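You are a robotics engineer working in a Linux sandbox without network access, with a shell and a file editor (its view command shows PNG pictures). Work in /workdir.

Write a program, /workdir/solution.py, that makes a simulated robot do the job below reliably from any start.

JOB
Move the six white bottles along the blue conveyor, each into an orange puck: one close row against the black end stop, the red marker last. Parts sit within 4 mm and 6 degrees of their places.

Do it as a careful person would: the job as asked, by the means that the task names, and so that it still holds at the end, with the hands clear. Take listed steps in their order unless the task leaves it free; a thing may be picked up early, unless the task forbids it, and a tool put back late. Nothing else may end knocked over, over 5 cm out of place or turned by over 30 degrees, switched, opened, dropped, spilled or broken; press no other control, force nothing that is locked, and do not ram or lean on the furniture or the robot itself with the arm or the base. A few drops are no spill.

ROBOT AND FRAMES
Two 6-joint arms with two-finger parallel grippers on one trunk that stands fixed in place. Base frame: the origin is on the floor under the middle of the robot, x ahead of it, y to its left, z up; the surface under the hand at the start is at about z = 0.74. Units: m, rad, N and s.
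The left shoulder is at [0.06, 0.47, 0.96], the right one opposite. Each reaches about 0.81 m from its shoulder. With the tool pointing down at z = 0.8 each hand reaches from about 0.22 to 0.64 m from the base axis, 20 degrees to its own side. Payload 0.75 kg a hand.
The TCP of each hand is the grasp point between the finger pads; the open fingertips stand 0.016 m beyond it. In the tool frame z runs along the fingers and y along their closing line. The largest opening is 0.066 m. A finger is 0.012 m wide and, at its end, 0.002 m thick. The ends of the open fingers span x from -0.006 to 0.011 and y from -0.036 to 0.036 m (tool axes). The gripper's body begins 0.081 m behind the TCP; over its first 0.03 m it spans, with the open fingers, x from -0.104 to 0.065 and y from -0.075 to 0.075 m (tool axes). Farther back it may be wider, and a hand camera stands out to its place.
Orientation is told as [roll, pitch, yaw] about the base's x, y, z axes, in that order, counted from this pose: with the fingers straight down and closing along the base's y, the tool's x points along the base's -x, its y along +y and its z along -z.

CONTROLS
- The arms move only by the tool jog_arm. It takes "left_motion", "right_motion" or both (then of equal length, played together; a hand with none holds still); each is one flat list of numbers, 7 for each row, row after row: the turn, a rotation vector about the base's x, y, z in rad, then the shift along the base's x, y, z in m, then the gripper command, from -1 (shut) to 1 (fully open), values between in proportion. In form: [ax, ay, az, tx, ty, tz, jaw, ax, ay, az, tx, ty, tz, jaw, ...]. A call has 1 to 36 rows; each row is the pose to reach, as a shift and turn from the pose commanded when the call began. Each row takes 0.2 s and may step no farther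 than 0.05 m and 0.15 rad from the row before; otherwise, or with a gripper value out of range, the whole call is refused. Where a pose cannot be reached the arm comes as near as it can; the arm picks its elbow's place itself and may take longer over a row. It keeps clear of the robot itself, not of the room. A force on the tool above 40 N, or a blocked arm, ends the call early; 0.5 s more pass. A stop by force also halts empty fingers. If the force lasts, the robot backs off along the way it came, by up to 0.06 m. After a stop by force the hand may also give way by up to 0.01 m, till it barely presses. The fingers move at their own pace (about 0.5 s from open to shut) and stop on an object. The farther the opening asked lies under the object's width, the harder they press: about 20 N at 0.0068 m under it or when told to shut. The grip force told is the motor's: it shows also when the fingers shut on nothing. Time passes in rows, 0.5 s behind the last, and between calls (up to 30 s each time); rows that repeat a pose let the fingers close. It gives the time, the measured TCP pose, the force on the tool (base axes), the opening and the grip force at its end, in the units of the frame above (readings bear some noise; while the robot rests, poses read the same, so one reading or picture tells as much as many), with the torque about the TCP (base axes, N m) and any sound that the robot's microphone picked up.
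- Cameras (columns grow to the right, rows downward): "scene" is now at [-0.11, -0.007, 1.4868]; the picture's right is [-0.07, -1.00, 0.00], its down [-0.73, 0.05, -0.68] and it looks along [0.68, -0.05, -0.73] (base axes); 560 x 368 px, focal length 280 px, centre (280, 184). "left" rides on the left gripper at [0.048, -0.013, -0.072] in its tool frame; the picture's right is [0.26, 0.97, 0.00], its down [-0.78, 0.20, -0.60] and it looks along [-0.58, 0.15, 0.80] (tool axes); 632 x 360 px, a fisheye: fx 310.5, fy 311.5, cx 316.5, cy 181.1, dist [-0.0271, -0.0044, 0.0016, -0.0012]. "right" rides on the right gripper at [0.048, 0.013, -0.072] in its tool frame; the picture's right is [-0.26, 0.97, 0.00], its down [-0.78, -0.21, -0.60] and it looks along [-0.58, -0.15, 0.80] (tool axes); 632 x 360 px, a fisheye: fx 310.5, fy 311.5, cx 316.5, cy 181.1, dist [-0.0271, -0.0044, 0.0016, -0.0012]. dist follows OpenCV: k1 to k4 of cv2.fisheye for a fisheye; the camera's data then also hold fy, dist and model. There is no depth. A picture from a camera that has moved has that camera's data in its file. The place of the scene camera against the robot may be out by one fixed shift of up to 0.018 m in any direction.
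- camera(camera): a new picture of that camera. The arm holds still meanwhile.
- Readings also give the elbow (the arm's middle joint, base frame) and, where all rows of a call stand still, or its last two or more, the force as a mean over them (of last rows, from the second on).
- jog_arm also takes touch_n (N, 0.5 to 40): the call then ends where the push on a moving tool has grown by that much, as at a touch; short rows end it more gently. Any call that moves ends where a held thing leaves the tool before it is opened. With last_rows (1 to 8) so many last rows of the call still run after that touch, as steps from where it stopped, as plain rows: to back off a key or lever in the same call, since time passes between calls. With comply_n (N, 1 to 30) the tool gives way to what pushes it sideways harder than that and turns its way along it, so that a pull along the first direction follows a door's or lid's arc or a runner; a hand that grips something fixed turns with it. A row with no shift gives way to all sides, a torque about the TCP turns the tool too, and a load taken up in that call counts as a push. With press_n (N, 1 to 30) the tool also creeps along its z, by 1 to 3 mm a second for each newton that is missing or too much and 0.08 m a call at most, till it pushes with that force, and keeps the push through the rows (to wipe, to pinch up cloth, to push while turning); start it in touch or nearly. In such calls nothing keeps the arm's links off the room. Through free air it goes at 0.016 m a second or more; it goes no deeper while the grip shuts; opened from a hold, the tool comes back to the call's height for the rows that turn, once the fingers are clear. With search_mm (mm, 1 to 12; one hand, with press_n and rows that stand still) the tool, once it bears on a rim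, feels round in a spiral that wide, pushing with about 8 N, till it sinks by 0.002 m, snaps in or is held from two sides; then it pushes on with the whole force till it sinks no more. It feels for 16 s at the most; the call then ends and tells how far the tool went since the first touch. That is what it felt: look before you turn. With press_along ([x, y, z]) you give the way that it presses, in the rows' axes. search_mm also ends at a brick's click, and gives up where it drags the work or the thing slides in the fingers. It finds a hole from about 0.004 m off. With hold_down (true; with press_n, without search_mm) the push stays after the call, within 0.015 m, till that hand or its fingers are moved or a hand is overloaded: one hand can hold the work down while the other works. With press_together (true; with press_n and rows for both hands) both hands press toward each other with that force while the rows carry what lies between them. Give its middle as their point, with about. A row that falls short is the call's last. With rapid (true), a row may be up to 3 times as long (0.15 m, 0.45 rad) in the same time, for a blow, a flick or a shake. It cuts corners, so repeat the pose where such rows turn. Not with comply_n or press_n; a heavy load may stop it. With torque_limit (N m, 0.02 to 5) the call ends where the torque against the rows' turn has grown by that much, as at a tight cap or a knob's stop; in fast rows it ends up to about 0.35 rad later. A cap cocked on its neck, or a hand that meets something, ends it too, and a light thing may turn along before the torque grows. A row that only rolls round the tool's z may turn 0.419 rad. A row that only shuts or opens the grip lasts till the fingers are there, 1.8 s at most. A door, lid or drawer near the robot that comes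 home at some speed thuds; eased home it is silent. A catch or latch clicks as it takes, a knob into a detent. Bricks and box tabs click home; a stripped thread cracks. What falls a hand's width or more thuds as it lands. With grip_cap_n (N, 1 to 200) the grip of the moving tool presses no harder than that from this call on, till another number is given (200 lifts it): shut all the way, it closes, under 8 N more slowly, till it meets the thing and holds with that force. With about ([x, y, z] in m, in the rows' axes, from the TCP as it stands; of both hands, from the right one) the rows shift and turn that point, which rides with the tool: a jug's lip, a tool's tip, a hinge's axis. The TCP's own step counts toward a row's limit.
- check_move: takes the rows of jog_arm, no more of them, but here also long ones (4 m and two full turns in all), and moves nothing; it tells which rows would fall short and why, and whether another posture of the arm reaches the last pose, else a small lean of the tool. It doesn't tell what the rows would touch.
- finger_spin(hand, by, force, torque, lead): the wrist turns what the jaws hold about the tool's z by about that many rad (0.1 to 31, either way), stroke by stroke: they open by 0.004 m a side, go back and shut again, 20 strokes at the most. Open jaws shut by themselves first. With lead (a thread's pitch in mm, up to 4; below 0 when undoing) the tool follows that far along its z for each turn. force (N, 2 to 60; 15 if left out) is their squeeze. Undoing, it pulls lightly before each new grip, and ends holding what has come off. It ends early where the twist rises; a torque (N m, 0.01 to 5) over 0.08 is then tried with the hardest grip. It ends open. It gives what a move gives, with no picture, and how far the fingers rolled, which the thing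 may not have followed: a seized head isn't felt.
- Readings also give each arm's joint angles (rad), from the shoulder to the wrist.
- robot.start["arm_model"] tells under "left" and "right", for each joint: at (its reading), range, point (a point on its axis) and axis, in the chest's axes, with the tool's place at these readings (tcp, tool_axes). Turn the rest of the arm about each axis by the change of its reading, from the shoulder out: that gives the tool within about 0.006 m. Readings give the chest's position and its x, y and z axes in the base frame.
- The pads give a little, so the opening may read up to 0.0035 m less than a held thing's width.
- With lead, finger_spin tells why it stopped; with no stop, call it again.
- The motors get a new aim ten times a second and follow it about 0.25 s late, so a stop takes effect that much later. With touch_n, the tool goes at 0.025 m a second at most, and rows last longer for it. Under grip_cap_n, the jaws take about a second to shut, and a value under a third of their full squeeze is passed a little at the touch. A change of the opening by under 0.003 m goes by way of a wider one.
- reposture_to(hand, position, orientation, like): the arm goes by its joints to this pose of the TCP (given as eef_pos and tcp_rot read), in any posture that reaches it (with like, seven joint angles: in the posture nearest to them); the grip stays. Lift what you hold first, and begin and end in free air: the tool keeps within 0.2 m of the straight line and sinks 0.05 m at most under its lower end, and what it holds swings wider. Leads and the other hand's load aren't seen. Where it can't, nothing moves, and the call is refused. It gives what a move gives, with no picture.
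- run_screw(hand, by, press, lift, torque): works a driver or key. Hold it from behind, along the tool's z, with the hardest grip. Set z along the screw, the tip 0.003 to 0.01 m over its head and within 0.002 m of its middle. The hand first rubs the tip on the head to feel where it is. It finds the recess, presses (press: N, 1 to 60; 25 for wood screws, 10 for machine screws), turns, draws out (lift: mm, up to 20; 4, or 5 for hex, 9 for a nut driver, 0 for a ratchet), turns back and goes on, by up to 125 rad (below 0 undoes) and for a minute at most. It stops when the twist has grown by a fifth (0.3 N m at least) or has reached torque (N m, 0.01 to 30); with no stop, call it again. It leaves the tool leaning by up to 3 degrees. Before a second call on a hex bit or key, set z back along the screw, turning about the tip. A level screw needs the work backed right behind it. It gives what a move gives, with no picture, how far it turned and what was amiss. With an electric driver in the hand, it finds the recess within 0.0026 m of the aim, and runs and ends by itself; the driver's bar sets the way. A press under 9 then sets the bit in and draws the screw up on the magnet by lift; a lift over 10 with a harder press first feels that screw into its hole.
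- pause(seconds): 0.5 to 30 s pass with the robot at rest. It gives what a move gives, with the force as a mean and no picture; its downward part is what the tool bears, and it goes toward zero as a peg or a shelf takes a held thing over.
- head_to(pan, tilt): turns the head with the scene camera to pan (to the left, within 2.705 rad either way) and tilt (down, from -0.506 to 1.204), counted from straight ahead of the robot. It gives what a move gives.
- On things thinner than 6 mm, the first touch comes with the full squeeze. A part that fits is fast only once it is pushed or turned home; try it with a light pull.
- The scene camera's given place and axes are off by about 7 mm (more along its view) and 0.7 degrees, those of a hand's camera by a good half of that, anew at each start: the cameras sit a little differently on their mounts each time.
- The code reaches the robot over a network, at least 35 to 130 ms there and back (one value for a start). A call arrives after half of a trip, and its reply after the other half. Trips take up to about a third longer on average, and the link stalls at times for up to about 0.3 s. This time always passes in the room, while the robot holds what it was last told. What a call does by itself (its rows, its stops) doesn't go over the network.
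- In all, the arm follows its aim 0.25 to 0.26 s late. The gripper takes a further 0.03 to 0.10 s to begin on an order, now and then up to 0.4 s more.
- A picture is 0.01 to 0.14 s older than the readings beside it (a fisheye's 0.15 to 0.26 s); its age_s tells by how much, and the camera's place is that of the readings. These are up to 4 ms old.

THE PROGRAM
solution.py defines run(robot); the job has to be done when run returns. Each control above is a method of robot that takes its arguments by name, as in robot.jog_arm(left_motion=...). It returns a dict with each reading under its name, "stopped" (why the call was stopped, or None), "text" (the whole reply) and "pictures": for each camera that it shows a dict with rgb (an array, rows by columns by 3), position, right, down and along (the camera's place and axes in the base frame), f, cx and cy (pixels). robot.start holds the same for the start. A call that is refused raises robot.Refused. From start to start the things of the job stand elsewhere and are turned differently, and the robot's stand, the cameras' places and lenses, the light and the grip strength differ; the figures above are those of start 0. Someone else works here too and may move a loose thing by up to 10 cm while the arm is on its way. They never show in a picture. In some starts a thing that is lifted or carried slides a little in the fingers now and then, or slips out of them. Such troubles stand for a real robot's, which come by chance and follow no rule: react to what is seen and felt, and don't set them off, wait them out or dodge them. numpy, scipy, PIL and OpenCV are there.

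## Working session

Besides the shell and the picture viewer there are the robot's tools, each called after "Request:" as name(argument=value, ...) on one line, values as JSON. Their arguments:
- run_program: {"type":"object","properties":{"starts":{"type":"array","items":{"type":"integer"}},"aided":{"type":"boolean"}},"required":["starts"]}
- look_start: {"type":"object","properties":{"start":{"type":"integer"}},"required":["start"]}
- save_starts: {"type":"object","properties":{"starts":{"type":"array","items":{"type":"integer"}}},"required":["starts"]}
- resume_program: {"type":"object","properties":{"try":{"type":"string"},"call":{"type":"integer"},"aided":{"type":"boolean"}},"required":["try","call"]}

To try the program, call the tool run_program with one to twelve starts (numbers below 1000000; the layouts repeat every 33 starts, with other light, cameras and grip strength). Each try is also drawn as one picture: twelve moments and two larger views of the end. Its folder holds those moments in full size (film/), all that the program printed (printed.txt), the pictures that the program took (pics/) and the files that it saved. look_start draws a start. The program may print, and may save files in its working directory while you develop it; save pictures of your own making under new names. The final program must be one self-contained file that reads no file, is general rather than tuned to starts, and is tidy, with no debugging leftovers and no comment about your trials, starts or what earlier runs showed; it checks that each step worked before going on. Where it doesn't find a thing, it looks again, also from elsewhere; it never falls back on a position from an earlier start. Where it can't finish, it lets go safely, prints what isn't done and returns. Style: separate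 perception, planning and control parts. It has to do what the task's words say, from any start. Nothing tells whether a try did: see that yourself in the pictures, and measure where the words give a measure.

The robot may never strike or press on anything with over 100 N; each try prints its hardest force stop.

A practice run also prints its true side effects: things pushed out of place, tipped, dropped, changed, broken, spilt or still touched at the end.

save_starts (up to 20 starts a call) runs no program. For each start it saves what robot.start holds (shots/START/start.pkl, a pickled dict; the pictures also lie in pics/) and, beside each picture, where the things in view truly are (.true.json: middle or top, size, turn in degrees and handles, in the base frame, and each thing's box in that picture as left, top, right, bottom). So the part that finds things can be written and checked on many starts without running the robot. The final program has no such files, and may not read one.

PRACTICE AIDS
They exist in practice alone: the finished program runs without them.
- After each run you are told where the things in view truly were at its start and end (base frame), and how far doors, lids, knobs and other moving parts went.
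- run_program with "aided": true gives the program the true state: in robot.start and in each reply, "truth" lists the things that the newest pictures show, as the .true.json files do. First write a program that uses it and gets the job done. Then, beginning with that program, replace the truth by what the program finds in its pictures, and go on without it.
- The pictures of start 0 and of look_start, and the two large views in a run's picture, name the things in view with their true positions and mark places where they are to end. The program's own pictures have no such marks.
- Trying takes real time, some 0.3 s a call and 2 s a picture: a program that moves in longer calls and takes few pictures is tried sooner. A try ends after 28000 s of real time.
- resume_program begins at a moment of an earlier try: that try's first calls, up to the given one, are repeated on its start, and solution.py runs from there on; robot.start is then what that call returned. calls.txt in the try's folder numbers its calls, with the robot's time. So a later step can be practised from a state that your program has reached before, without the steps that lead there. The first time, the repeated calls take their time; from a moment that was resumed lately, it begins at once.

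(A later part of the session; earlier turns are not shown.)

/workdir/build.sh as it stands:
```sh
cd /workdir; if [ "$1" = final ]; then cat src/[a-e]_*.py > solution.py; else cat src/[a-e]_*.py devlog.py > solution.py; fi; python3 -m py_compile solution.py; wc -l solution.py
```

```bash
cd /workdir && cat src/c_plan.py
```

```text
# ======================================================================================
# Planning: clearances, grips, relay spots and paths
# ======================================================================================

GRIP_HEIGHT = {"puck": 0.021, "bottle": 0.0865, "marker": 0.082}
GRIP_WIDTH = {"puck": 2 * PUCK_RADIUS, "bottle": 2 * CAP_RADIUS, "marker": 2 * STEM_RADIUS}
APPROACH_OPENING = {"puck": 0.062, "bottle": 0.042, "marker": 0.04}
RELEASE_OPENING = {"puck": 0.057, "bottle": 0.035, "marker": 0.032}
STAND_OFF = 0.032
CARRY_GAP = 0.019
RELAY_COST = 1.0
LATER_SITE_COST = 0.4
SNAG_COST = 0.25
LYING_COST = 4.0
LONGEST_SPAN = 0.601
JOINT_LOW = np.array([-2.0, -1.2, 0.55, -2.5, 0.25, -2.6])
JOINT_HIGH = np.array([2.0, 1.19, 2.7, 2.5, 2.1, 2.6])

# A grip: the tool's axes, and the direction of the gripped thing's own axis.
Grip = namedtuple("Grip", "cost axes lie")
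Carry = namedtuple("Carry", "cost hand source target site")
# A site: functions for where a thing is lowered and where it is then slid to, the height of the rim
# that it has to pass, the puck that takes it, and the row that it pushes ahead.
Site = namedtuple("Site", "foot end rim puck pushed")


def table_site(spot):
    return Site(lambda: spot, lambda: spot, 0.0, None, [])


def row_sites(world, row, shortfalls):
    """Sites for the next piece of the row: so far short of its slot, which gives the hand more room."""
    own = slot(len(row))
    free = world.lane(world.pose(row[-1]).p)[1] + 2 * PUCK_RADIUS + 0.005 if row else own + 0.009
    return [Site(world.place_on(world.belt, (0.0, max(free, own + short + 0.003), 0.0)),
                 world.place_on(world.belt, (0.0, own + short, 0.0)), RAIL_TOP, None, row) for short in shortfalls]


def puck_site(world, row, puck):
    """A bottle goes into the puck and draws it up to the row."""
    index = row.index(puck)
    return Site(world.place_on(puck, UP * PUCK_FLOOR), world.place_on(world.belt, (0.0, slot(index) + 0.0003, PUCK_FLOOR)),
                PUCK_HEIGHT - PUCK_FLOOR, puck, row[:index])


def between(start, end, count):
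    return np.array(start) + np.linspace(0, 1, count)[:, None] * (np.array(end) - start)


FINGER_POINTS = np.vstack([between(tip, root, 15) for tip, root in (
    ((-0.0025, 0.0, 0.016), (-0.022, 0.005, -0.04)), ((-0.0025, 0.002, 0.016), (-0.02, 0.024, -0.04)),
    ((0.008, 0.0, 0.016), (0.02, 0.005, -0.04)), ((0.008, 0.002, 0.016), (0.02, 0.024, -0.04)))] + [KNUCKLE_CORNERS])
BODY_POINTS = np.vstack([box_corners((-0.025, 0.025), np.linspace(-0.075, 0.075, 11), (-0.081, -0.111)),
                         box_corners((-0.104, -0.08, -0.05), (-0.025, 0.0, 0.025), (-0.081, -0.125)),
                         box_corners((-0.035, 0.035), (-0.035, 0.0, 0.035), (-0.11, -0.14, -0.2))])
CAMERA_POINTS = np.vstack([box_corners((0.039,), (-0.011, 0.011), (-0.066,)), box_corners((0.056,), (-0.011, 0.011), (-0.073,)),
                           box_corners((0.065,), (-0.011, 0.011), (-0.086,)), box_corners((0.045,), (-0.011, 0.011), (-0.095,))])


def hand_points(hand, opening):
    finger = FINGER_POINTS + (0, opening / 2, 0)
    camera = CAMERA_POINTS + (0, 0.013 if hand == "right" else -0.013, 0)
    return np.vstack([finger, finger * (1, -1, 1), BODY_POINTS, camera])


def load_points(kind):
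    angles = np.linspace(0, 2 * np.pi, 12, endpoint=False)
    return np.vstack([ring(radius, z, angles) for radius, low, high in SHAPES[kind] for z in (low, high)])


def outside(excess):
    """The signed distance from a box or cylinder, given by how much each of its bounds is passed."""
    return length(np.maximum(excess, 0)) + np.minimum(excess.max(axis=-1), 0)


class Obstacles:
    """The table, the conveyor, the card behind it and the things, apart from some."""

    def __init__(self, world, *apart_from):
        self.to_belt = world.pose(world.belt).inverse()
        cylinders = []
        for thing in world.known():
            if thing in apart_from or thing.holder:
                continue
            pose = world.pose(thing)
            if thing.fallen:
                cylinders += [(x, y, radius, z + radius) for radius, low, high in SHAPES[thing.kind]
                              for x, y, z in pose @ between(UP * low, UP * high, 5)]
            else:
                cylinders += [(*pose.p[:2], radius, pose.p[2] + high) for radius, _, high in SHAPES[thing.kind]]
                if thing.kind == "bottle":
                    cylinders.append((*pose.p[:2], BOTTLE_RADIUS, pose.p[2] + CAP_LOW - 0.003))
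        self.cylinders = np.array(cylinders).reshape(-1, 4)

    def distance(self, points):
        x, y, z = (self.to_belt @ points).T
        along = np.abs(y - BELT_LENGTH / 2 + 0.025) - BELT_LENGTH / 2 - 0.025
        gaps = [points[:, 2] - TABLE_Z,
                outside(np.stack([np.abs(x) - FRAME_HALF_WIDTH, along, z], -1)),
                outside(np.stack([np.abs(np.abs(x) - RAIL_OUTER) - (RAIL_OUTER - RAIL_INNER), along, z - RAIL_TOP], -1)),
                outside(np.stack([np.abs(x) - FRAME_HALF_WIDTH, np.abs(y + STOP_THICKNESS / 2) - STOP_THICKNESS / 2,
                                  z - STOP_HEIGHT], -1)),
                0.9 * (0.055 + 0.5 * (points[:, 2] - TABLE_Z) - x)]
        if len(self.cylinders):
            radial = length(points[:, None, :2] - self.cylinders[:, :2]) - self.cylinders[:, 2]
            gaps.append(outside(np.stack([radial, points[:, 2:] - self.cylinders[:, 3]], -1)).min(axis=1))
        return np.min(gaps, axis=0)

    def clearance(self, points):
        return self.distance(points).min()


def reachable(world, hand, tool):
    """Whether the joints can take the tool there, with the hand clear of the robot's own platform."""
    joints = world.joints_for(hand, tool)
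    if np.any(joints < JOINT_LOW) or np.any(joints > JOINT_HIGH):
        return False
    points = forward(hand, joints) @ np.vstack([-WRIST_TO_TCP * UP, hand_points(hand, MAX_OPENING)])
    gaps = outside(points[:, ::2] - (PLATFORM_FRONT, PLATFORM_TOP))
    return gaps[0] > WRIST_RADIUS and gaps.min() > 0


def bearing(hand, point):
    return np.arctan2(*(point - SHOULDER[hand])[1::-1])


def least_tilt(hand, point):
    """About how far the fingers must swing outward to reach a point."""
    return np.arcsin(np.clip((length((point - SHOULDER[hand])[..., :2]) - 0.575) / 0.21, 0, 1))


def tilt_cost(tilt):
    return 1.5 * tilt ** 2 + 25 * np.maximum(tilt - 0.52, 0) ** 2


def gripping(kind, foot, grip):
    """The tool's pose with its pads on a thing whose foot is there. A puck is gripped by the end nearer the hand."""
    height = GRIP_HEIGHT[kind]
    if kind == "puck" and grip.axes[:, 2] @ grip.lie > 0.1:
        height = PUCK_HEIGHT - height
    return Pose(foot + height * grip.lie - grip.axes @ PAD, grip.axes)


def backed_off(tool, distance):
    return tool.shifted(-distance * tool.R[:, 2])


def stand_off(tool):
    """The pose from which the open fingers go in straight, their tips well over the thing's top."""
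    return backed_off(tool, STAND_OFF / max(-tool.R[2, 2], 0.55))


def rated(world, hand, kind, grip, stations, opening, rise):
    """The grip with what speaks against it at the worst station, a foot with its obstacles; None if it is impossible."""
    points, costs = hand_points(hand, opening), []
    wanted = np.tile(np.where(points[:, 2] > 0.0, 0.006, np.where(points[:, 2] > -0.02, 0.009, 0.016)), 3)
    for foot, obstacles in stations:
        tool = gripping(kind, foot, grip)
        if not all(reachable(world, hand, pose) for pose in (tool, tool.shifted(UP * rise), stand_off(tool))):
            return None
        gaps = obstacles.distance(np.vstack([pose @ points for pose in (tool, backed_off(tool, 0.015), stand_off(tool))]))
        if gaps.min() < 0.0005:
            return None
        joints = world.joints_for(hand, tool)
        way_in = between(tool.p, stand_off(tool).p, 3)
        snags = sum(sideways(way_in - snag.p).min() < 0.03 and length(tool.turn_to(snag)) < 0.25 for snag in world.snags)
        costs.append(3 * max(0.0, (1 - gaps / wanted).max()) ** 2 + SNAG_COST * snags
                     + 4 * max(0.0, 0.8 - joints[2]) ** 2 + 3 * max(0.0, 0.5 - joints[4]) ** 2)
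    return grip._replace(cost=grip.cost + max(costs))


def best_grip(world, hand, kind, stations, tilt, opening, rise, roll=0.0):
    """The grip whose heading leaves the hand the most room. A thing rolled on its side had best not point outward."""
    grips = []
    for swing in np.radians(np.arange(-90, 91, 10)):
        heading = bearing(hand, stations[0][0]) + swing
        cost = 0.12 * swing ** 2 + max(0.0, np.sin(roll) * np.cos(swing))
        grip = Grip(cost, tool_axes(heading, tilt - roll), about_z(heading) @ about_y(roll) @ UP)
        grips.append(rated(world, hand, kind, grip, stations, opening, rise))
    return cheapest(grips)


def plan_carry(world, thing, start, site, hand):
    """The best grips at both ends for one hand to carry a thing upright from start to the site, or None."""
    obstacles, carries, kind = Obstacles(world, thing), [], thing.kind
    foot, end = site.foot(), site.end()
    stations = [(foot, obstacles)]
    if site.rim:
        ahead = [puck for puck in site.pushed if length(world.pose(puck).p - end) < 2 * PUCK_RADIUS - 0.006]
        stations.append((end, Obstacles(world, thing, *ahead)))
    top = max(start[2], foot[2]) + PUCK_HEIGHT + CARRY_GAP
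    least = max(least_tilt(hand, start), least_tilt(hand, foot))
    for tilt in np.radians(np.arange(0, 58, 5)):
        if carries and tilt_cost(tilt) + 0.3 > min(carry.cost for carry in carries):
            break
        if tilt < least - 0.15:
            continue
        target = best_grip(world, hand, kind, stations, tilt, RELEASE_OPENING[kind], top - foot[2])
        source = target and best_grip(world, hand, kind, [(start, obstacles)], tilt, APPROACH_OPENING[kind], top - start[2])
        if source:
            carries.append(Carry(source.cost + target.cost + tilt_cost(tilt), hand, source, target, site))
    return cheapest(carries)


def plan_shift(world, thing, site):
    """The best grip to slide a thing a little way to the site's end without lifting it, or None."""
    stations, carries = [(foot, Obstacles(world, thing)) for foot in (world.pose(thing).p, site.end())], []
    for hand in HANDS:
        for tilt in np.radians(np.arange(0, 58, 5)):
            grip = best_grip(world, hand, thing.kind, stations, tilt, APPROACH_OPENING[thing.kind], 0.01)
            carries.append(grip and Carry(grip.cost + tilt_cost(tilt), hand, grip, grip, site))
    return cheapest(carries)


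def cheapest(options):
    return min(filter(None, options), key=lambda option: option.cost, default=None)


def nearer_hand(point):
    return min(HANDS, key=lambda hand: length(point - SHOULDER[hand]))


def table_spots(world, thing, foot, giver, taker):
    """Free spots on the table on the way to the foot that suit both hands, the handiest first."""
    start, belt = world.pose(thing).p, world.pose(world.belt).p
    spots = grid((0.28, belt[0] - 0.085), (-0.4, 0.41), TABLE_Z, 0.015)
    others = np.array([world.middle(other) for other in world.known() if other is not thing])
    others = others[others[:, 2] < BELT_Z]
    room = sideways(spots[:, None] - others).min(axis=1) if len(others) else np.ones(len(spots))
    cost = 1.5 * (length(spots - start) + length(spots - foot)) + 12 * np.maximum(0.12 - room, 0)
    for hand, end in ((giver, start), (taker, foot)):
        here, there = least_tilt(hand, spots), least_tilt(hand, end)
        cost += tilt_cost(np.maximum(here, there)) + 0.5 * np.maximum(there - here - 0.3, 0)
    usable = (room > 0.07) & (length(spots - start) > 0.05)
    return spread_out(spots[usable][np.argsort(cost[usable])][:400], 0.05)[:10]


def plan_route(world, thing, sites):
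    """The first carry of the best way to one of the sites: direct, or by way of the table and the other hand."""
    def arrival(start, hands):
        best = None
        for rank, site in enumerate(sites):
            if best is None or best.cost > LATER_SITE_COST * rank + 0.5:
                carry = cheapest(plan_carry(world, thing, start, site, hand) for hand in hands)
                best = cheapest([best, carry and carry._replace(cost=carry.cost + LATER_SITE_COST * rank)])
        return best

    start = world.pose(thing).p
    direct = arrival(start, HANDS)
    if direct and direct.cost < 1.5 * RELAY_COST:
        return direct
    routes, giver, taker = [], nearer_hand(start), nearer_hand(sites[0].foot())
    for count, spot in enumerate(table_spots(world, thing, sites[0].foot(), giver, taker)):
        if count >= 2 and (routes or direct):
            break
        second = arrival(spot, HANDS)
        first = second and cheapest(plan_carry(world, thing, start, table_site(spot), hand) for hand in HANDS)
        if first:
            routes.append(first._replace(cost=first.cost + second.cost + RELAY_COST))
    return cheapest(routes + [direct])


def plan_landing(world, thing, hand, tilt):
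    """The best end on the table for a carry at this tilt: upright if the tilt allows, else on the thing's side. Or None."""
    kind, obstacles, carries = thing.kind, Obstacles(world, thing), []
    roll = np.sign(tilt) * np.pi / 2 if abs(tilt) > 1.35 else 0.0
    for rank, spot in enumerate(table_spots(world, thing, world.pose(thing).p * (0.8, 1, 1), hand, hand)):
        if len(carries) == 2:
            break
        foot = spot + UP * (SHAPES[kind][0][0] if roll else 0.0)
        grip = best_grip(world, hand, kind, [(foot, obstacles)], tilt, RELEASE_OPENING[kind], 0.05, roll)
        if grip:
            cost = grip.cost + 0.05 * rank + (tilt - roll) ** 2 + (LYING_COST if roll else 0.0)
            carries.append(Carry(cost, hand, None, grip, table_site(foot)))
    return cheapest(carries)


def plan_righting(world, thing):
    """The best carry that stands a fallen thing on the table, or lays it so that the next one can. Or None."""
    pose, kind, sources = world.pose(thing), thing.kind, []
    stations = [(pose.p, Obstacles(world, thing))]
    for hand in HANDS:
        for tilt in np.radians(np.arange(-150, 151, 15)):
            all_axes = [pose.R @ tool_axes(heading, tilt) for heading in np.radians(np.arange(0, 360, 10))]
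            grips = [Grip(2 * (1 + axes[2, 2] + axes[2, 1] ** 2), axes, pose.R[:, 2]) for axes in all_axes if axes[2, 2] < -0.5]
            source = cheapest(rated(world, hand, kind, grip, stations, APPROACH_OPENING[kind], 0.06) for grip in grips)
            if source:
                sources.append((source.cost + (LYING_COST if abs(tilt) > 1.35 else tilt ** 2), hand, tilt, source))
    best = None
    for least, hand, tilt, source in sorted(sources, key=lambda option: option[0]):
        if best is None or least < best.cost - 0.2:
            carry = plan_landing(world, thing, hand, tilt)
            best = cheapest([best, carry and carry._replace(cost=carry.cost + source.cost, source=source)])
    return best


def plan_view(world, hand, spot, swing, distance):
    """A reachable pose, clear of everything, from which the hand's camera sees the spot, or None."""
    obstacles, points = Obstacles(world), hand_points(hand, MAX_OPENING)
    floor = TABLE_Z if hand in world.aligned else BELT_Z + BOTTLE_HEIGHT
    options = [(tilt, share * swing) for tilt in np.radians(np.arange(0, 51, 10)) for share in (1, 0.75, 0.5, 0.25, 0)]
    for tilt, turned in sorted(options, key=lambda option: option[0] + 0.6 * abs(option[1] - swing)):
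        axes = tool_axes(bearing(hand, spot) + turned, tilt)
        eye = Pose(R=axes) @ world.mounts[hand]
        tool = Pose(spot - distance * unit(eye.R[:, 2] + 0.3 * axes[:, 2]) - eye.p, axes)
        while min(obstacles.clearance(tool @ points), (tool @ points)[:, 2].min() - floor) < 0.05 and tool.p[2] < 1.1:
            tool = tool.shifted(UP * 0.005)
        if reachable(world, hand, tool):
            return tool
    return None


def rest_pose(hand):
    side = np.sign(SHOULDER[hand][1])
    return Pose((0.38, 0.4 * side, 0.99), tool_axes(-0.3 * side, 0.0))


def park_pose(hand):
    return Pose((0.3, 0.55 * np.sign(SHOULDER[hand][1]), 1.1), TOOL_DOWN)


def straight(start, end, step):
    """Poses along the straight way, without the first."""
    count = int(np.ceil(max(length(end.p - start.p) / step, length(start.turn_to(end)) / (4 * step), 1)))
    return [start.toward(end, (k + 1) / count) for k in range(count)]


def squared(world, load, poses):
    """The poses shifted so that the load keeps to the lane or well off the conveyor, and crosses the rail at right angles."""
    feet = np.array([pose @ world.own_pose(load).p for pose in poses])
    ends = world.lane(feet[[0, -1]])
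    corners = np.array([ends[0], *((-0.09, *end[1:]) for end in ends if abs(end[0]) < RAIL_INNER), ends[1]])
    if len(corners) == 4:
        corners = ends
    marks = np.r_[0, np.cumsum(sideways(np.diff(corners, axis=0)) + 1e-9)]
    way = world.pose(world.belt) @ np.transpose([np.interp(np.linspace(0, marks[-1], len(poses)), marks, row) for row in corners.T])
    shifted = [pose.shifted(shift * (1, 1, 0)) for pose, shift in zip(poses, way - feet)]
    return shifted if all(world.joints_for(load.holder, pose)[4] > 0.8 * JOINT_LOW[4] for pose in shifted) else poses


def transit(world, hand, goal, load=None):
    """Poses from the tool's own to the goal, just high enough over all that lies on the way."""
    start, obstacles = world.tool(hand), Obstacles(world)
    points, margin, step = hand_points(hand, world.opening[hand]), 0.035, 0.03
    if load:
        points = np.vstack([points, world.own_pose(load) @ load_points(load.kind)])
        margin, step = CARRY_GAP, 0.016
    first, last = world.joints[hand], world.joints_for(hand, goal, LONGEST_SPAN)
    count = int(max(length(goal.p - start.p) / 0.007, np.abs(last - first).max() / 0.04)) + 2
    poses = [world.tool_at(hand, joints) for joints in between(first, last, count)]
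    if length((goal.p - start.p)[:2]) < 0.012 and length(start.turn_to(goal)) < 0.1:
        return straight(start, goal, step)
    poses, floors = squared(world, load, poses) if load else poses, []
    for pose in poses:
        height = min(start.p[2], goal.p[2])
        while (gap := obstacles.clearance(pose @ points + UP * (height - pose.p[2]))) < margin and height < 1.1:
            height += max(margin - gap, 0.002)
        floors.append(height)
    floors[0], floors[-1] = max(floors[0], start.p[2]), max(floors[-1], goal.p[2])
    along = np.r_[0, np.cumsum([length((b.p - a.p)[:2]) for a, b in zip(poses, poses[1:])])]
    apart = np.maximum(np.abs(along[:, None] - along) - 0.02, 0)
    heights = (np.array(floors) - (1.2 if load else 0.3) * apart).max(axis=1)
    corners = [start] + [pose.shifted(UP * (height - pose.p[2])) for pose, height in zip(poses, heights)] + [goal]
    return resampled(corners, step)


def resampled(corners, step):
    """Poses at an even pace along the corners, without the first."""
    marks = np.r_[0, np.cumsum([max(length(b.p - a.p), length(a.turn_to(b)) / 4, 1e-9) for a, b in zip(corners, corners[1:])])]
    places = np.interp(np.linspace(0, marks[-1], int(marks[-1] / step) + 2)[1:], marks, np.arange(len(marks)))
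    return [corners[int(at)].toward(corners[min(int(at) + 1, len(corners) - 1)], at % 1) for at in places]
```

```bash
cd /workdir && sh build.sh && cat summ.py && cat devlog.py
```

```text
2153 solution.py
import sys,glob,pickle,numpy as np
# end errors against the true stop and lane, from the logged truth
for d in sorted(glob.glob(f'/workdir/runs/{sys.argv[1]}_*'),key=lambda s:int(s.split('start')[1])):
    L=pickle.load(open(d+'/log.pkl','rb')); seen=[]
    ex=[(i,x) for i,(n,k,r) in enumerate(L) if isinstance(r,dict) for x in r if 'leant' in x or 'out of reach' in x]
    out=[l.strip()[:60].replace('Trouble: ','') for l in open(d+'/out.txt') if any(w in l for w in ('Trouble','SHIFT','RIGHTING','Error','Not done'))]
    print(d.split('_')[1],len(L),ex[:3],out[:14])


# ---- development wrapper
import pickle, time, traceback
LOG = []
_print = print
_out = open('out.txt', 'w')
def print(*a): _print(*a, file=_out, flush=True)
def _slim(r):
    r = dict(r); r.pop('text', None)
    if r.get('pictures'):
        r['pictures'] = {c: dict(p, rgb=cv2.imencode('.png', np.ascontiguousarray(p['rgb']))[1].tobytes()) for c, p in r['pictures'].items()}
    return r
class Logged:
    def __init__(s, robot):
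        s._r = robot; s.start = robot.start; s.Refused = robot.Refused; s.truth = robot.start.get('truth'); s.n = 0
        LOG.append(('start', {}, _slim(robot.start)))
    def __getattr__(s, name):
        def call(**kw):
            s.n += 1
            try:
                r = getattr(s._r, name)(**kw)
            except s.Refused as e:
                LOG.append((name, kw, str(e))); raise
            LOG.append((name, kw, _slim(r)))
            s.truth = r.get('truth')
            if r.get('stopped'): print('   STOPPED', s.n, r['stopped'])
            return r
        return call
_KIND = {'orange puck': 'puck', 'white bottle': 'bottle', 'red lot marker': 'marker'}
def mm(v): return np.round(np.asarray(v) * 1000, 1).tolist()
def true_of(robot, world, thing):
    c = [x for x in robot.truth or [] if _KIND.get(x['name']) == thing.kind]
    p = world.pose(thing) @ (UP * HEIGHT[thing.kind] / 2)
    if not c: return 'est %s' % mm(p)
    x = min(c, key=lambda x: length(p - x['centre']))
    return 'true %s t%s err %s' % ([round(v * 1000) for v in x['centre']], x['tilt'], mm(p - x['centre']))
def _wrap(owner, name, after, before=None):
    f = owner[name] if isinstance(owner, dict) else getattr(owner, name)
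    def g(*a, **k):
        b = before(*a, **k) if before else None
        r = f(*a, **k)
        after(r, b, *a, **k)
        return r
    if isinstance(owner, dict): owner[name] = g
    else: setattr(owner, name, g)
_R = {}
def _st(w): return ''.join('-' if t.base is None else 'C' if t.confirmed else 'M' if t.missing else '.' for t in w.things)
def _obs(r, b, w, cam, pic):
    print('  ', _R['r'].n, 'look', cam, _st(w), mm(w.pose(w.belt).p[:2]) if w.belt.base is not None else None)
_wrap(World, 'observe', _obs)
def _g(g): return g and np.degrees([np.arctan2(-g.axes[0, 1], g.axes[1, 1]), np.arctan2(-g.axes[2, 0], -g.axes[2, 2])]).round().tolist()
def _c(r): return r and (r.hand, mm(r.site.foot()), mm(r.site.end())[1], round(float(r.cost), 2), _g(r.source), _g(r.target))
_wrap(globals(), 'plan_route', lambda r, b, w, t, foot: print(_R['r'].n, t.name, mm(w.pose(t).p), '->', _c(r)))
_wrap(globals(), 'plan_righting', lambda r, b, w, t: print(_R['r'].n, 'RIGHTING', t.name, mm(w.middle(t)), 'lean %.0f' % np.degrees(w.pose(t).lean()), '->', _c(r)))
_wrap(World, 'locate', lambda r, b, w, t, hand, pic: print('   LOCATE', t.name, 'M' * int(t.missing) + 'U' * int(t.upset) + 'F' * int(t.fallen), 'lean %.0f' % np.degrees(w.pose(t).lean()), t.support, t.shown, true_of(_R['r'], w, t)))
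def _held(w): return next((t for t in w.things if t.holder), None)
def _tr(w): return true_of(_R['r'], w, _held(w)) if _held(w) else ''
_wrap(Arm, 'settle', lambda r, b, a, goal, point, *_: print('   settle', b[1], mm(r), a.robot.n - b[0], _tr(a.world)), lambda a, goal, point, *_: (a.robot.n, mm(goal @ point - a.tool @ point)))
_wrap(Hands, 'pick', lambda r, b, h, t, hand, g: print('   gripped', h.world.opening[hand], _tr(h.world)))
_wrap(World, 'observe_load', lambda r, b, w, t, pic: print('   held', t.confirmed, 'shift', mm(w.own_pose(t).p - b.p), 'turn', np.degrees(b.turn_to(w.own_pose(t))).round(1).tolist(), 'lean %.1f' % np.degrees(w.pose(t).lean()), _tr(w)), lambda w, t, pic: w.own_pose(t))
_wrap(Hands, 'guide', lambda r, b, h, t, g, *feet, **_: print('   guide', mm(h.world.pose(t).p - feet[-1]), _tr(h.world), LOG[-1][2].get(t.holder + '_wrist_force')))
_wrap(Hands, 'release', lambda r, b, h, t, site: print('   placed', true_of(h.robot, h.world, t), 'off', mm(h.world.pose(t).p - site.end())))
_wrap(globals(), 'plan_shift', lambda r, b, w, t, site: print(_R['r'].n, 'SHIFT', t.name, r and (r.hand, round(float(r.cost), 2))))
_wrap(Job, 'check_row', lambda r, b, j: print('   ROW', [mm(j.lane(t)[:2] - (0, slot(k))) for k, t in enumerate(j.row() + [j.world.marker])], [mm(j.lane(t)[:2] - (0, slot(k))) for k, t in enumerate(j.on_belt(j.world.bottles))]))
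_run = run
def run(robot):
    t0 = time.time()
    try:
        _R['r'] = Logged(robot); _run(_R['r'])
    except Exception:
        print(traceback.format_exc())
    finally:
        print('sim', next(l[2]['time_s'] for l in LOG[::-1] if isinstance(l[2], dict) and 'time_s' in l[2]), 'calls', len(LOG), 'pictures', sum(l[0] == 'camera' for l in LOG), 'real', round(time.time() - t0), 'cpu', round(time.process_time()))
        if type(robot).__name__ != 'Replay': pickle.dump(LOG, open('log.pkl', 'wb'))
        _out.close(); _print('done')
```

```bash
cd /workdir && sed -n 1,460p src/b_percep.py
```

```text
# ======================================================================================
# Perception: pictures, outlines, and one estimate of the things and of the arms' errors
# ======================================================================================


def ramp(value, low, high):
    return np.clip((value - low) / (high - low), 0.0, 1.0)


class Picture:
    """A camera picture with its lens and its colour-balanced channels."""

    def __init__(self, data):
        self.focal = np.array([data["f"], data.get("fy", data["f"])], float)
        self.centre = np.array([data["cx"], data["cy"]], float)
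        self.dist = np.array(data["dist"]) if data.get("model") == "fisheye" else None
        u, _, vt = np.linalg.svd(np.array([data["right"], data["down"], data["along"]], float).T)
        self.given_pose = Pose(data["position"], u @ vt)

        rgb = np.asarray(data["rgb"], np.float32)
        self.size = np.array(rgb.shape[1::-1])
        sparse = rgb[::4, ::4].reshape(-1, 3)
        top, low = sparse.max(axis=1), sparse.min(axis=1)
        plain = (top > 0.55 * np.percentile(top, 80)) & (top - low < 0.42 * top)
        red, green, blue = np.moveaxis(rgb / np.median(sparse[plain], axis=0), -1, 0)
        light = np.maximum(np.maximum(red, green), blue)
        warmth = (red - blue) / (red + blue + 0.25)
        yellowish = ramp((green - blue) / np.maximum(red - blue, 0.05), 0.14, 0.26)
        self.channels = {
            "warm": red - blue,
            "cold": np.maximum(blue - red, 0.0),
            "light": np.minimum(light, 0.9),
            "dark": -np.minimum(light, 0.7),
            "white": red,
            "orange": ramp(warmth, 0.15, 0.3) * yellowish,
            "red": ramp(warmth, 0.15, 0.3) * (1 - yellowish),
            "blue": ramp(-warmth, 0.12, 0.22) * ramp(blue - red, 0.2, 0.36),
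            "black": 1 - ramp(light, 0.35, 0.6),
            "pale": ramp(np.minimum(red, green), 0.45, 0.75),
            "cream": ramp(warmth, 0.0, 0.05) * ramp(green, 0.45, 0.75),
        }

    def project(self, points):
        """Pixels of points given in the camera's frame."""
        radial = np.maximum(length(points[..., :2]), 1e-12)
        angle = np.arctan2(radial, points[..., 2])
        if self.dist is None:
            spread = np.tan(np.minimum(angle, 1.4))
        else:
            angle = np.minimum(angle, 1.6)
            spread = angle * np.polyval([*self.dist[::-1], 1.0], angle ** 2)
        return points[..., :2] * (spread / radial)[..., None] * self.focal + self.centre

    def gradient(self, points):
        """How the pixels change with the points: n x 2 x 3."""
        pixels = self.project(points)
        return np.stack([(self.project(points + step) - pixels) / 1e-6 for step in 1e-6 * np.eye(3)], -1)

    def contains(self, pixels, margin=4):
        inside = np.all((pixels > margin) & (pixels < self.size - 1 - margin), axis=-1)
        if self.dist is not None:
            inside &= length(pixels - self.centre) < self.size[0] / 2 - margin
        return inside

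    def sample(self, channel, pixels):
        return map_coordinates(self.channels[channel], [pixels[..., 1], pixels[..., 0]], order=1, mode="nearest")

    def find_edges(self, channel, pixels, normals, reach):
        """Offset along each normal of the steepest fall of the channel, and how steep it is."""
        offsets = np.arange(-np.ceil(reach.max()) - 4, np.ceil(reach.max()) + 4.25, 0.5)
        probes = pixels[:, None] + normals[:, None] * offsets[:, None]
        falls = [-2 * gaussian_filter1d(self.sample(name, probes), 2.0, axis=1, order=1)
                 for name in (("white", "warm") if channel == "any" else (channel,))]
        fall = np.hypot(falls[0], 2 * falls[1]) if channel == "any" else falls[0]
        nearness = np.abs(offsets) / reach[:, None]
        peaks = (fall >= np.roll(fall, 1, axis=1)) & (fall >= np.roll(fall, -1, axis=1)) & (nearness <= 1) & self.contains(probes)
        best = np.argmax(fall * (1 - 0.5 * nearness ** 2) * peaks, axis=1).clip(1, len(offsets) - 2)
        rows = np.arange(len(pixels))
        before, peak, after = fall[rows, best - 1], fall[rows, best], fall[rows, best + 1]
        offset = offsets[best] + (0.25 * (before - after) / np.minimum(before - 2 * peak + after, -1e-9)).clip(-0.5, 0.5)
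        return offset, peak * peaks[rows, best]


# ---- Outlines: points on an edge, with its tangent and the way out, in the thing's frame.

Outline = namedtuple("Outline", "name channel points tangents outward")
EDGE_CONTRAST = {"warm": 0.03, "cold": 0.04, "light": 0.04, "dark": 0.03, "white": 0.04, "any": 0.025}


def arc(name, channel, radius, z, angles, outward=None):
    radial = ring(1.0, 0.0, angles)
    outward = radial if outward is None else np.tile(outward, (len(angles), 1))
    return Outline(name, channel, ring(radius, z, angles), np.cross(UP, radial), outward)


def line(name, channel, start, end, outward, count):
    start, end = np.array(start), np.array(end)
    points = start + np.linspace(0.08, 0.92, count)[:, None] * (end - start)
    return Outline(name, channel, points, np.tile(unit(end - start), (count, 1)), np.tile(outward, (count, 1)))


def facing(eye, radius):
    """The bearing of the eye from a cylinder's axis, and half the angle of the side that it sees."""
    return np.arctan2(eye[1], eye[0]), np.arccos(min(1.0, radius / max(length(eye[:2]), 1e-9)))


def flanks(name, channel, eye, radius, low, high, count):
    bearing, half = facing(eye, radius)
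    return [line(name, channel, ring(radius, low, angle), ring(radius, high, angle), ring(1.0, 0.0, angle), count)
            for angle in (bearing - half, bearing + half) if half > 0.5]


def rim(name, channel, eye, radius, z, near, count, share=0.92):
    """The near or far part of a cylinder's rim, as part of its silhouette."""
    bearing, half = facing(eye, radius)
    angles = np.linspace(-share, share, count) * (half if near else np.pi - half) + bearing + (0 if near else np.pi)
    return [arc(name, channel, radius, z, angles)] if not near or half > 0.4 else []


def band_edge(name, eye, radius, z, outward):
    """Where a light band round a bottle ends on the dark glass."""
    bearing, half = facing(eye, radius)
    return [arc(name, "light", radius, z, bearing + half * np.linspace(-0.8, 0.8, 12), outward)] if half > 0.5 else []


def disc_outlines(name, eye):
    return (rim(name + " top", "warm", eye, PUCK_RADIUS, PUCK_HEIGHT, eye[2] < PUCK_HEIGHT, 18)
            + rim(name + " foot", "warm", eye, PUCK_RADIUS, 0.0, eye[2] > 0.0, 12 if eye[2] > 0.0 else 18)
            + flanks(name + " side", "warm", eye, PUCK_RADIUS, 0.0, PUCK_HEIGHT, 4))


def puck_outlines(eye):
    angles = np.linspace(0, 2 * np.pi, 20, endpoint=False)
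    hole = arc("hole", "white", PUCK_HOLE, PUCK_HEIGHT, angles)
    return disc_outlines("puck", eye) + ([hole._replace(outward=-hole.outward)] if eye[2] > PUCK_HEIGHT else [])


def marker_outlines(eye):
    return (disc_outlines("base", eye) + rim("stem top", "any", eye, STEM_RADIUS, MARKER_HEIGHT, eye[2] < MARKER_HEIGHT, 8)
            + flanks("stem side", "warm", eye, STEM_RADIUS, PUCK_HEIGHT + 0.015, MARKER_HEIGHT, 11))


def bottle_outlines(eye):
    from_above = eye[2] - BOTTLE_HEIGHT > 0.3 * sideways(eye)
    return (band_edge("label top", eye, BOTTLE_RADIUS, LABEL_HIGH, UP)
            + band_edge("label foot", eye, BOTTLE_RADIUS, LABEL_LOW, -UP)
            + band_edge("cap foot", eye, CAP_RADIUS, CAP_LOW, -UP)
            + flanks("label side", "any", eye, BOTTLE_RADIUS, LABEL_LOW, LABEL_HIGH, 10)
            + flanks("cap side", "any", eye, CAP_RADIUS, CAP_LOW, BOTTLE_HEIGHT, 3)
            + (rim("cap top", "any", eye, CAP_RADIUS, BOTTLE_HEIGHT, False, 10) if from_above else []))


def belt_outlines(eye):
    """The borders of the blue: a rail's upper edge, the belt's own edge, and the stop."""
    found = []
    for side in (-1, 1):
        across = side * eye[0]
        rail = across > RAIL_INNER
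        x, z = (RAIL_INNER, RAIL_TOP) if rail else (RAIL_INNER, RAIL_FOOT)
        name = "rail top" if rail else "rail foot"
        if not rail and x + (x - across) * z / (eye[2] - z) > BELT_HALF_WIDTH:
            x, z, name = BELT_HALF_WIDTH, 0.0, "belt edge"
        outward = np.array([side, 0, 0]) if not rail else np.array([side, 0, -1.0])
        for start in np.arange(0.0, BELT_LENGTH - 0.1, 0.2):
            found.append(line(name, "cold", (side * x, start, z), (side * x, start + 0.2, z), outward, 14))
    if eye[1] > 0.01:
        found.append(line("stop foot", "cold", (-0.018, 0, STOP_GAP), (0.018, 0, STOP_GAP), (0, -1.0, 1.0), 8))
    for y, outward, shown in ((0.0, 1.0, eye[1] < -0.003), (-STOP_THICKNESS, -1.0, eye[1] > -STOP_THICKNESS)):
        if shown:
            found.append(line("stop top", "dark", (-0.033, y, STOP_HEIGHT), (0.033, y, STOP_HEIGHT), (0, outward, 1.0), 10))
    return found


def finger_outlines(opening):
    found = []
    for side in (-1, 1):
        for edge, outward, count in ((FINGER_BACK, (-1.0, 0, 0), 14), (FINGER_END, UP, 5), (FINGER_FRONT, (1.0, 0, 0), 14)):
            start, end = (edge + (0, opening / 2, 0)) * (1, side, 1)
            cut = (0.2, 0.8) if edge is FINGER_END else (0.0, 0.85)
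            found.append(line("finger", "dark", *(start + share * (end - start) for share in cut), outward, count))
    return found


OUTLINES = {"puck": puck_outlines, "bottle": bottle_outlines, "marker": marker_outlines, "belt": belt_outlines}
# Blur and shading shift each kind of edge outward by about so many pixels.
EDGE_SHIFT = {"puck top": -0.1, "puck foot": -0.8, "puck side": -0.35, "hole": 0.1, "base top": -0.45, "base foot": -0.55,
              "base side": -0.25, "stem top": -0.2, "stem side": -0.25, "label top": 0.1, "label foot": 0.25,
              "label side": 0.5, "cap foot": -0.15, "cap side": -0.1, "cap top": -0.5, "rail top": 0.3, "rail foot": 0.0,
              "belt edge": 0.3, "stop foot": -0.2, "stop top": -0.2, "finger": 0.0}
SOLIDS = {kind: [prism(r - 0.0003, low + 0.0005, high - 0.0005) for r, low, high in shape]
          for kind, shape in SHAPES.items()}
SOLIDS["belt"] = [Solid(box_corners(xs, ys, zs)) for xs, ys, zs in (
    ((-FRAME_HALF_WIDTH, FRAME_HALF_WIDTH), (-0.05, BELT_LENGTH), (TABLE_Z - BELT_Z, -0.001)),
    ((-RAIL_OUTER, -RAIL_INNER - 0.001), (0, BELT_LENGTH), (0.0, RAIL_TOP - 0.001)),
    ((RAIL_INNER + 0.001, RAIL_OUTER), (0, BELT_LENGTH), (RAIL_FOOT + 0.001, RAIL_TOP - 0.001)),
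    ((-FRAME_HALF_WIDTH, FRAME_HALF_WIDTH), (0.001 - STOP_THICKNESS, -0.001), (STOP_GAP, STOP_HEIGHT - 0.001)))]
FINGER_SOLIDS = {side: [Solid(corners * (1, side, 1)) for corners in (FINGER_CORNERS, KNUCKLE_CORNERS)] for side in (-1, 1)}
ARM_SOLIDS = (prism(0.06, 0.0, 0.32), prism(0.05, -0.04, 0.34),
              Solid(np.vstack([BODY_CORNERS, box_corners((-0.04, 0.04), (-0.04, 0.04), (-0.24,))])))


# ---- Templates: where a thing shows which colour and where not, +x pointing at the camera.

def fan(radius, z, first, last, count):
    return ring(radius, z, np.radians(np.linspace(first, last, count)))


TEMPLATES = {
    "puck": [("orange", 1, fan(0.0215, PUCK_HEIGHT, 0, 330, 12)),
             ("orange", -1, np.vstack([fan(0.031, PUCK_HEIGHT, 90, 270, 7), fan(0.031, 0.0, -60, 60, 5)]))],
    "marker": [("red", 1, np.vstack([fan(0.02, PUCK_HEIGHT, -90, 90, 5), fan(0.025, 0.018, -50, 50, 3),
                                     [(0, 0, z) for z in (0.05, 0.07, 0.085, 0.094)]])),
               ("red", -1, np.vstack([fan(0.017, MARKER_HEIGHT, 90, 270, 5), fan(0.031, 0.003, -80, 80, 5)]))],
    "bottle": [("black", 1, fan(0.0165, 0.0725, -50, 50, 5)),
               ("pale", 1, np.vstack([fan(BOTTLE_RADIUS, z, -45, 45, 3) for z in (0.063, 0.047, 0.033)])),
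               ("cream", 1, np.vstack([fan(CAP_RADIUS, 0.089, -45, 45, 3), fan(0.007, BOTTLE_HEIGHT, 0, 270, 4)])),
               ("black", -1, fan(0.0235, 0.070, -90, 90, 2))],
}
TEMPLATE_MIDDLE = {"puck": PUCK_HEIGHT, "marker": 0.05, "bottle": 0.07}
TEMPLATE_PASS = {"puck": 0.55, "marker": 0.55, "bottle": 0.5}
TEMPLATE_FAIL = {"puck": 0.6, "marker": 0.5, "bottle": 0.15}


# The same for things that may lie any way, and the colour and height of a point that always shows.
DISC_INSIDE = np.vstack([fan(0.021, z, 0, 300, 6) for z in (0.003, 0.025)])
DISC_OUTSIDE = np.vstack([fan(0.03, 0.032, 90, 270, 6), fan(0.03, -0.004, -90, 90, 6)])
TUMBLED_TEMPLATES = {
    "puck": [("orange", 1, DISC_INSIDE), ("orange", -1, DISC_OUTSIDE)],
    "marker": [("red", 1, np.vstack([fan(0.008, z, -90, 90, 2) for z in (0.055, 0.075, 0.092)])), ("red", 1, DISC_INSIDE),
               ("red", -1, np.vstack([DISC_OUTSIDE[6:], fan(0.018, 0.101, 90, 270, 4), fan(0.018, 0.07, -90, 90, 2)]))],
    "bottle": TEMPLATES["bottle"],
}
HALLMARK = {"puck": ("orange", 0.014), "marker": ("red", 0.014), "bottle": ("black", 0.075)}


def directions(count):
    """Unit vectors spread evenly over the sphere."""
    z = np.linspace(-1, 1, count)
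    return ring(np.sqrt(1 - z ** 2), 0.0, 2.4 * np.arange(count)) + z[:, None] * UP


def template_values(picture, eye, spots, channel, points, axes=UP, mirror=1.0):
    """A template's points round each spot, the channel's values there, and which lie in the picture."""
    across = unit(np.cross(axes, eye.p - spots))
    places = spots[:, None] + points @ np.stack([mirror * np.cross(across, axes), across, np.broadcast_to(axes, spots.shape)], axis=1)
    pixels = picture.project(eye.inverse() @ places)
    return places, picture.sample(channel, pixels), picture.contains(pixels, 1)


def absent(picture, eye, kind, spot, hidden):
    """Whether the picture has a clear view of the spot and lacks the colours of such a thing there."""
    spots, score = np.vstack([spot, spot + ring(0.004, 0.0, np.arange(6.0))]), 1.0
    for channel, sign, points in TEMPLATES[kind]:
        if sign > 0:
            places, value, shown = template_values(picture, eye, spots, channel, points)
            shown &= ~hidden(places.reshape(-1, 3)).reshape(shown.shape)
            if shown.mean() < 0.55:
                return False
            score = score * (value * shown).sum(axis=1) / np.maximum(shown.sum(axis=1), 1)
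    return score.max() < TEMPLATE_FAIL[kind]


def detect(picture, eye, kind, spots, hidden):
    """Those of the spots where a thing of the kind stands, the surest first."""
    score = np.ones(len(spots))
    for channel, sign, points in TEMPLATES[kind]:
        places, value, shown = template_values(picture, eye, spots, channel, points)
        value = value if sign > 0 else 1 - value
        promising = np.flatnonzero((value * shown).mean(axis=1) > 0.3)
        shown[promising] &= ~hidden(places[promising].reshape(-1, 3)).reshape(-1, len(points))
        score *= (value * shown).sum(axis=1) / np.maximum(shown.sum(axis=1), (0.7 if sign > 0 else 0.5) * len(points))
        spots, score = spots[score > TEMPLATE_PASS[kind]], score[score > TEMPLATE_PASS[kind]]
    found = []
    while len(spots):
        distance = length(spots - spots[np.argmax(score)])
        weight = np.maximum(score - 0.88 * score.max(), 0) * (distance < 0.012)
        found.append(weight @ spots / weight.sum())
        spots, score = spots[distance > 0.03], score[distance > 0.03]
    return found


def detect_tumbled(picture, eye, kind, region, hidden):
    """Poses in which a thing of the kind, lying any way in the region, would look like the picture; the likeliest first."""
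    channel, height = HALLMARK[kind]
    pixels = picture.project(eye.inverse() @ region)
    anchors = region[picture.contains(pixels) & (picture.sample(channel, pixels) > 0.7)]
    anchors = anchors[~hidden(anchors)]
    anchors, axes = anchors[::len(anchors) // 3000 + 1], directions(160)
    anchors, axes = np.repeat(anchors, len(axes), axis=0), np.tile(axes, (len(anchors), 1))
    spots = anchors - height * axes
    keep = np.flatnonzero(lowest(kind, spots, axes) > TABLE_Z - 0.008)
    for careful in (False, True):
        score = np.ones(len(keep))
        for channel, sign, points in TUMBLED_TEMPLATES[kind]:
            from_below = np.sum((eye.p - spots[keep]) * axes[keep], axis=1, keepdims=True) < 0
            places, value, shown = template_values(picture, eye, spots[keep], channel, points, axes[keep], np.where(from_below, sign, 1))
            if careful:
                shown &= ~hidden(places.reshape(-1, 3)).reshape(shown.shape)
            score *= ((value if sign > 0 else 1 - value) * shown).sum(axis=1) / np.maximum(shown.sum(axis=1), 0.6 * len(points))
            keep, score = keep[score > 0.25], score[score > 0.25]
        keep = keep[np.argsort(-score)[:3000]]
    found = []
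    while len(keep) and len(found) < 8:
        found.append(along_axis(spots[keep[0]], axes[keep[0]]))
        keep = keep[(length(anchors[keep] - anchors[keep[0]]) > 0.025) | (axes[keep] @ axes[keep[0]] < 0.88)]
    return found


def grid(xs, ys, z, step):
    return box_corners(np.arange(*xs, step), np.arange(*ys, step), (z,))


def detect_belt(picture, eye):
    """The belt's rough pose: its origin at the foot of the stop, its y against the flow."""
    step = 0.004
    xs, ys = np.arange(0.35, 0.85, step), np.arange(-0.85, 0.85, step)
    plane = np.stack([*np.meshgrid(xs, ys, indexing="ij"), np.full((len(xs), len(ys)), BELT_Z)], -1)
    pixels = picture.project(eye.inverse() @ plane)
    blue = (picture.sample("blue", pixels) > 0.5) & picture.contains(pixels, 1)
    count, labels, stats, _ = cv2.connectedComponentsWithStats(blue.astype(np.uint8), connectivity=4)
    strips = [k for k in range(1, count) if stats[k, cv2.CC_STAT_WIDTH] * step > 0.3
              and 0.02 < stats[k, cv2.CC_STAT_AREA] / stats[k, cv2.CC_STAT_WIDTH] * step < 0.065]
    if not strips:
        return None
    strip = plane[labels == max(strips, key=lambda k: stats[k, cv2.CC_STAT_AREA])]
    end = np.percentile(strip[:, 1], 0.4)
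    free = strip[(strip[:, 1] > end + 0.03) & (strip[:, 1] < end + 0.4)]
    slope, x = np.polyfit(free[:, 1] - end, free[:, 0], 1)
    return Pose((x - 0.003, end + 0.004, BELT_Z), about_z(-np.arctan(slope)))


# ---- The estimate

class Belief:
    """A Gaussian over named blocks of numbers."""

    def __init__(self):
        self.mean, self.cov, self.block = np.zeros(0), np.zeros((0, 0)), {}

    def restart(self, key, sigma):
        if key not in self.block:
            self.block[key] = np.arange(len(self.mean), len(self.mean) + len(sigma))
            self.mean, self.cov = np.pad(self.mean, (0, len(sigma))), np.pad(self.cov, (0, len(sigma)))
        at = self.block[key]
        self.mean[at] = self.cov[at] = self.cov[:, at] = 0.0
        self.loosen(key, np.maximum(sigma, 1e-6))

    def loosen(self, key, sigma):
        at = self.block[key]
        self.cov[at, at] += np.square(sigma)

    def loosen_along(self, key, change):
        at = self.block[key]
        self.cov[np.ix_(at, at)] += np.outer(change, change)

    def solve(self, rows, misfit):
        """The mean and covariance once `rows @ change = misfit` is measured with unit noise."""
        cov = np.linalg.solve(np.eye(len(self.mean)) + self.cov @ (rows.T @ rows), self.cov)
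        return self.mean + cov @ (rows.T @ misfit), (cov + cov.T) / 2

    def take(self, rows, misfit):
        self.mean, self.cov = self.solve(rows, misfit)

    def save(self):
        return self.mean.copy(), self.cov.copy()

    def restore(self, saved):
        self.mean, self.cov = saved[0].copy(), saved[1].copy()


class Thing:
    """One thing: `base` is its pose in the room, or in the tool of its holder, before correction.

    It is missing if it is not at that place, upset if it may lie any way, and fallen if it is known not to stand.
    """

    def __init__(self, kind, name):
        self.kind, self.name = kind, name
        self.base = self.holder = None
        self.pivot = np.zeros(3)
        self.confirmed = self.missing = self.upset = self.fallen = False
        self.support = self.shown = 0

    def unaccounted(self):
        return self.base is None or self.missing or self.upset

    def clear(self):
        return self.confirmed and self.support >= CLEAR_SHARE * self.shown


Sighting = namedtuple("Sighting", "kind foot pixel")
Pairing = namedtuple("Pairing", "surprise thing sighting rows misfit")
Edges = namedtuple("Edges", "owner name rows misfit sharp scale pixels normals")

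# Per arm: joint zeros, shift of the shoulder, shift and turn of the camera on its mount.
ARM_DOUBT = np.r_[0.015, 0.012, 0.012, 0.06, 0.025, 0.06, [0.006] * 3, [0.004] * 3, [0.005] * 3]
ARM_DRIFT = np.r_[[0.0004] * 3, [0.001] * 3, [0.0002] * 3, [0.0] * 6]
SCENE_DOUBT = np.r_[[0.013] * 3, [0.012] * 3]
SCENE_DRIFT = np.r_[[0.0002] * 3, [0.0004] * 3]
THING_DRIFT = np.r_[0.0001, 0.0001, [0.0] * 4]
GRIPPING_DOUBT = np.r_[0.001, 0.0004, 0.001, [0.008] * 3]
TUMBLED_DOUBT = np.r_[[0.008] * 3, [0.2] * 3]
# How much of an outline has to lie on edges of the picture.
FAIR_SHARE, CLEAR_SHARE = 0.5, 0.7


def sliding(sigma):
    """The doubt about a thing that stands on a level surface."""
    return np.array([sigma, sigma, 0, 0, 0, 0])


def held_doubt(shift, pivot):
    """A held thing slides along the pads and pivots about the closing line, but hardly otherwise."""
    return np.array([shift, 0.0002, shift, 0.003, pivot, 0.003])


class World:
    """Keeps track of all things and learns, from the same pictures, where the hands truly are."""

    def __init__(self, start):
        self.belief = Belief()
        self.belief.restart("scene", SCENE_DOUBT)
        self.belief.restart("bias", np.ones(len(EDGE_SHIFT)))
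        self.mounts, self.joints, self.opening = {}, {}, {}
        for hand in HANDS:
            self.belief.restart(hand, ARM_DOUBT)
            self.mounts[hand] = read_tool(start, hand).inverse() @ Picture(start["pictures"][hand]).given_pose
        self.belt = Thing("belt", "belt")
        self.pucks = [Thing("puck", f"puck {k + 1}") for k in range(BOTTLES)]
        self.bottles = [Thing("bottle", f"bottle {k + 1}") for k in range(BOTTLES)]
        self.marker = Thing("marker", "marker")
        self.things = [self.marker] + self.pucks + self.bottles
        for thing in self.things + [self.belt]:
            self.belief.restart(thing.name, np.zeros(6))
        self.aligned, self.snags = set(), []
        self.note(start)

    def note(self, reply):
        for hand in HANDS:
            self.joints[hand] = inverse(hand, read_tool(reply, hand))
            self.opening[hand] = reply[hand + "_opening"]

    # Poses under the present estimate, or under the trial values `state`.

    def values(self, key, state=None):
        return (self.belief.mean if state is None else state)[self.belief.block[key]]

    def tool(self, hand, state=None):
        return self.tool_at(hand, self.joints[hand], state)

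    def tool_at(self, hand, joints, state=None):
        errors = self.values(hand, state)
        return forward(hand, joints + errors[:6]).shifted(errors[6:9])

    def joints_for(self, hand, tool, longest=1.0):
        """The joint readings at which the tool truly has this pose."""
        errors = self.values(hand)
        return inverse(hand, tool.shifted(-errors[6:9]), longest) - errors[:6]
```

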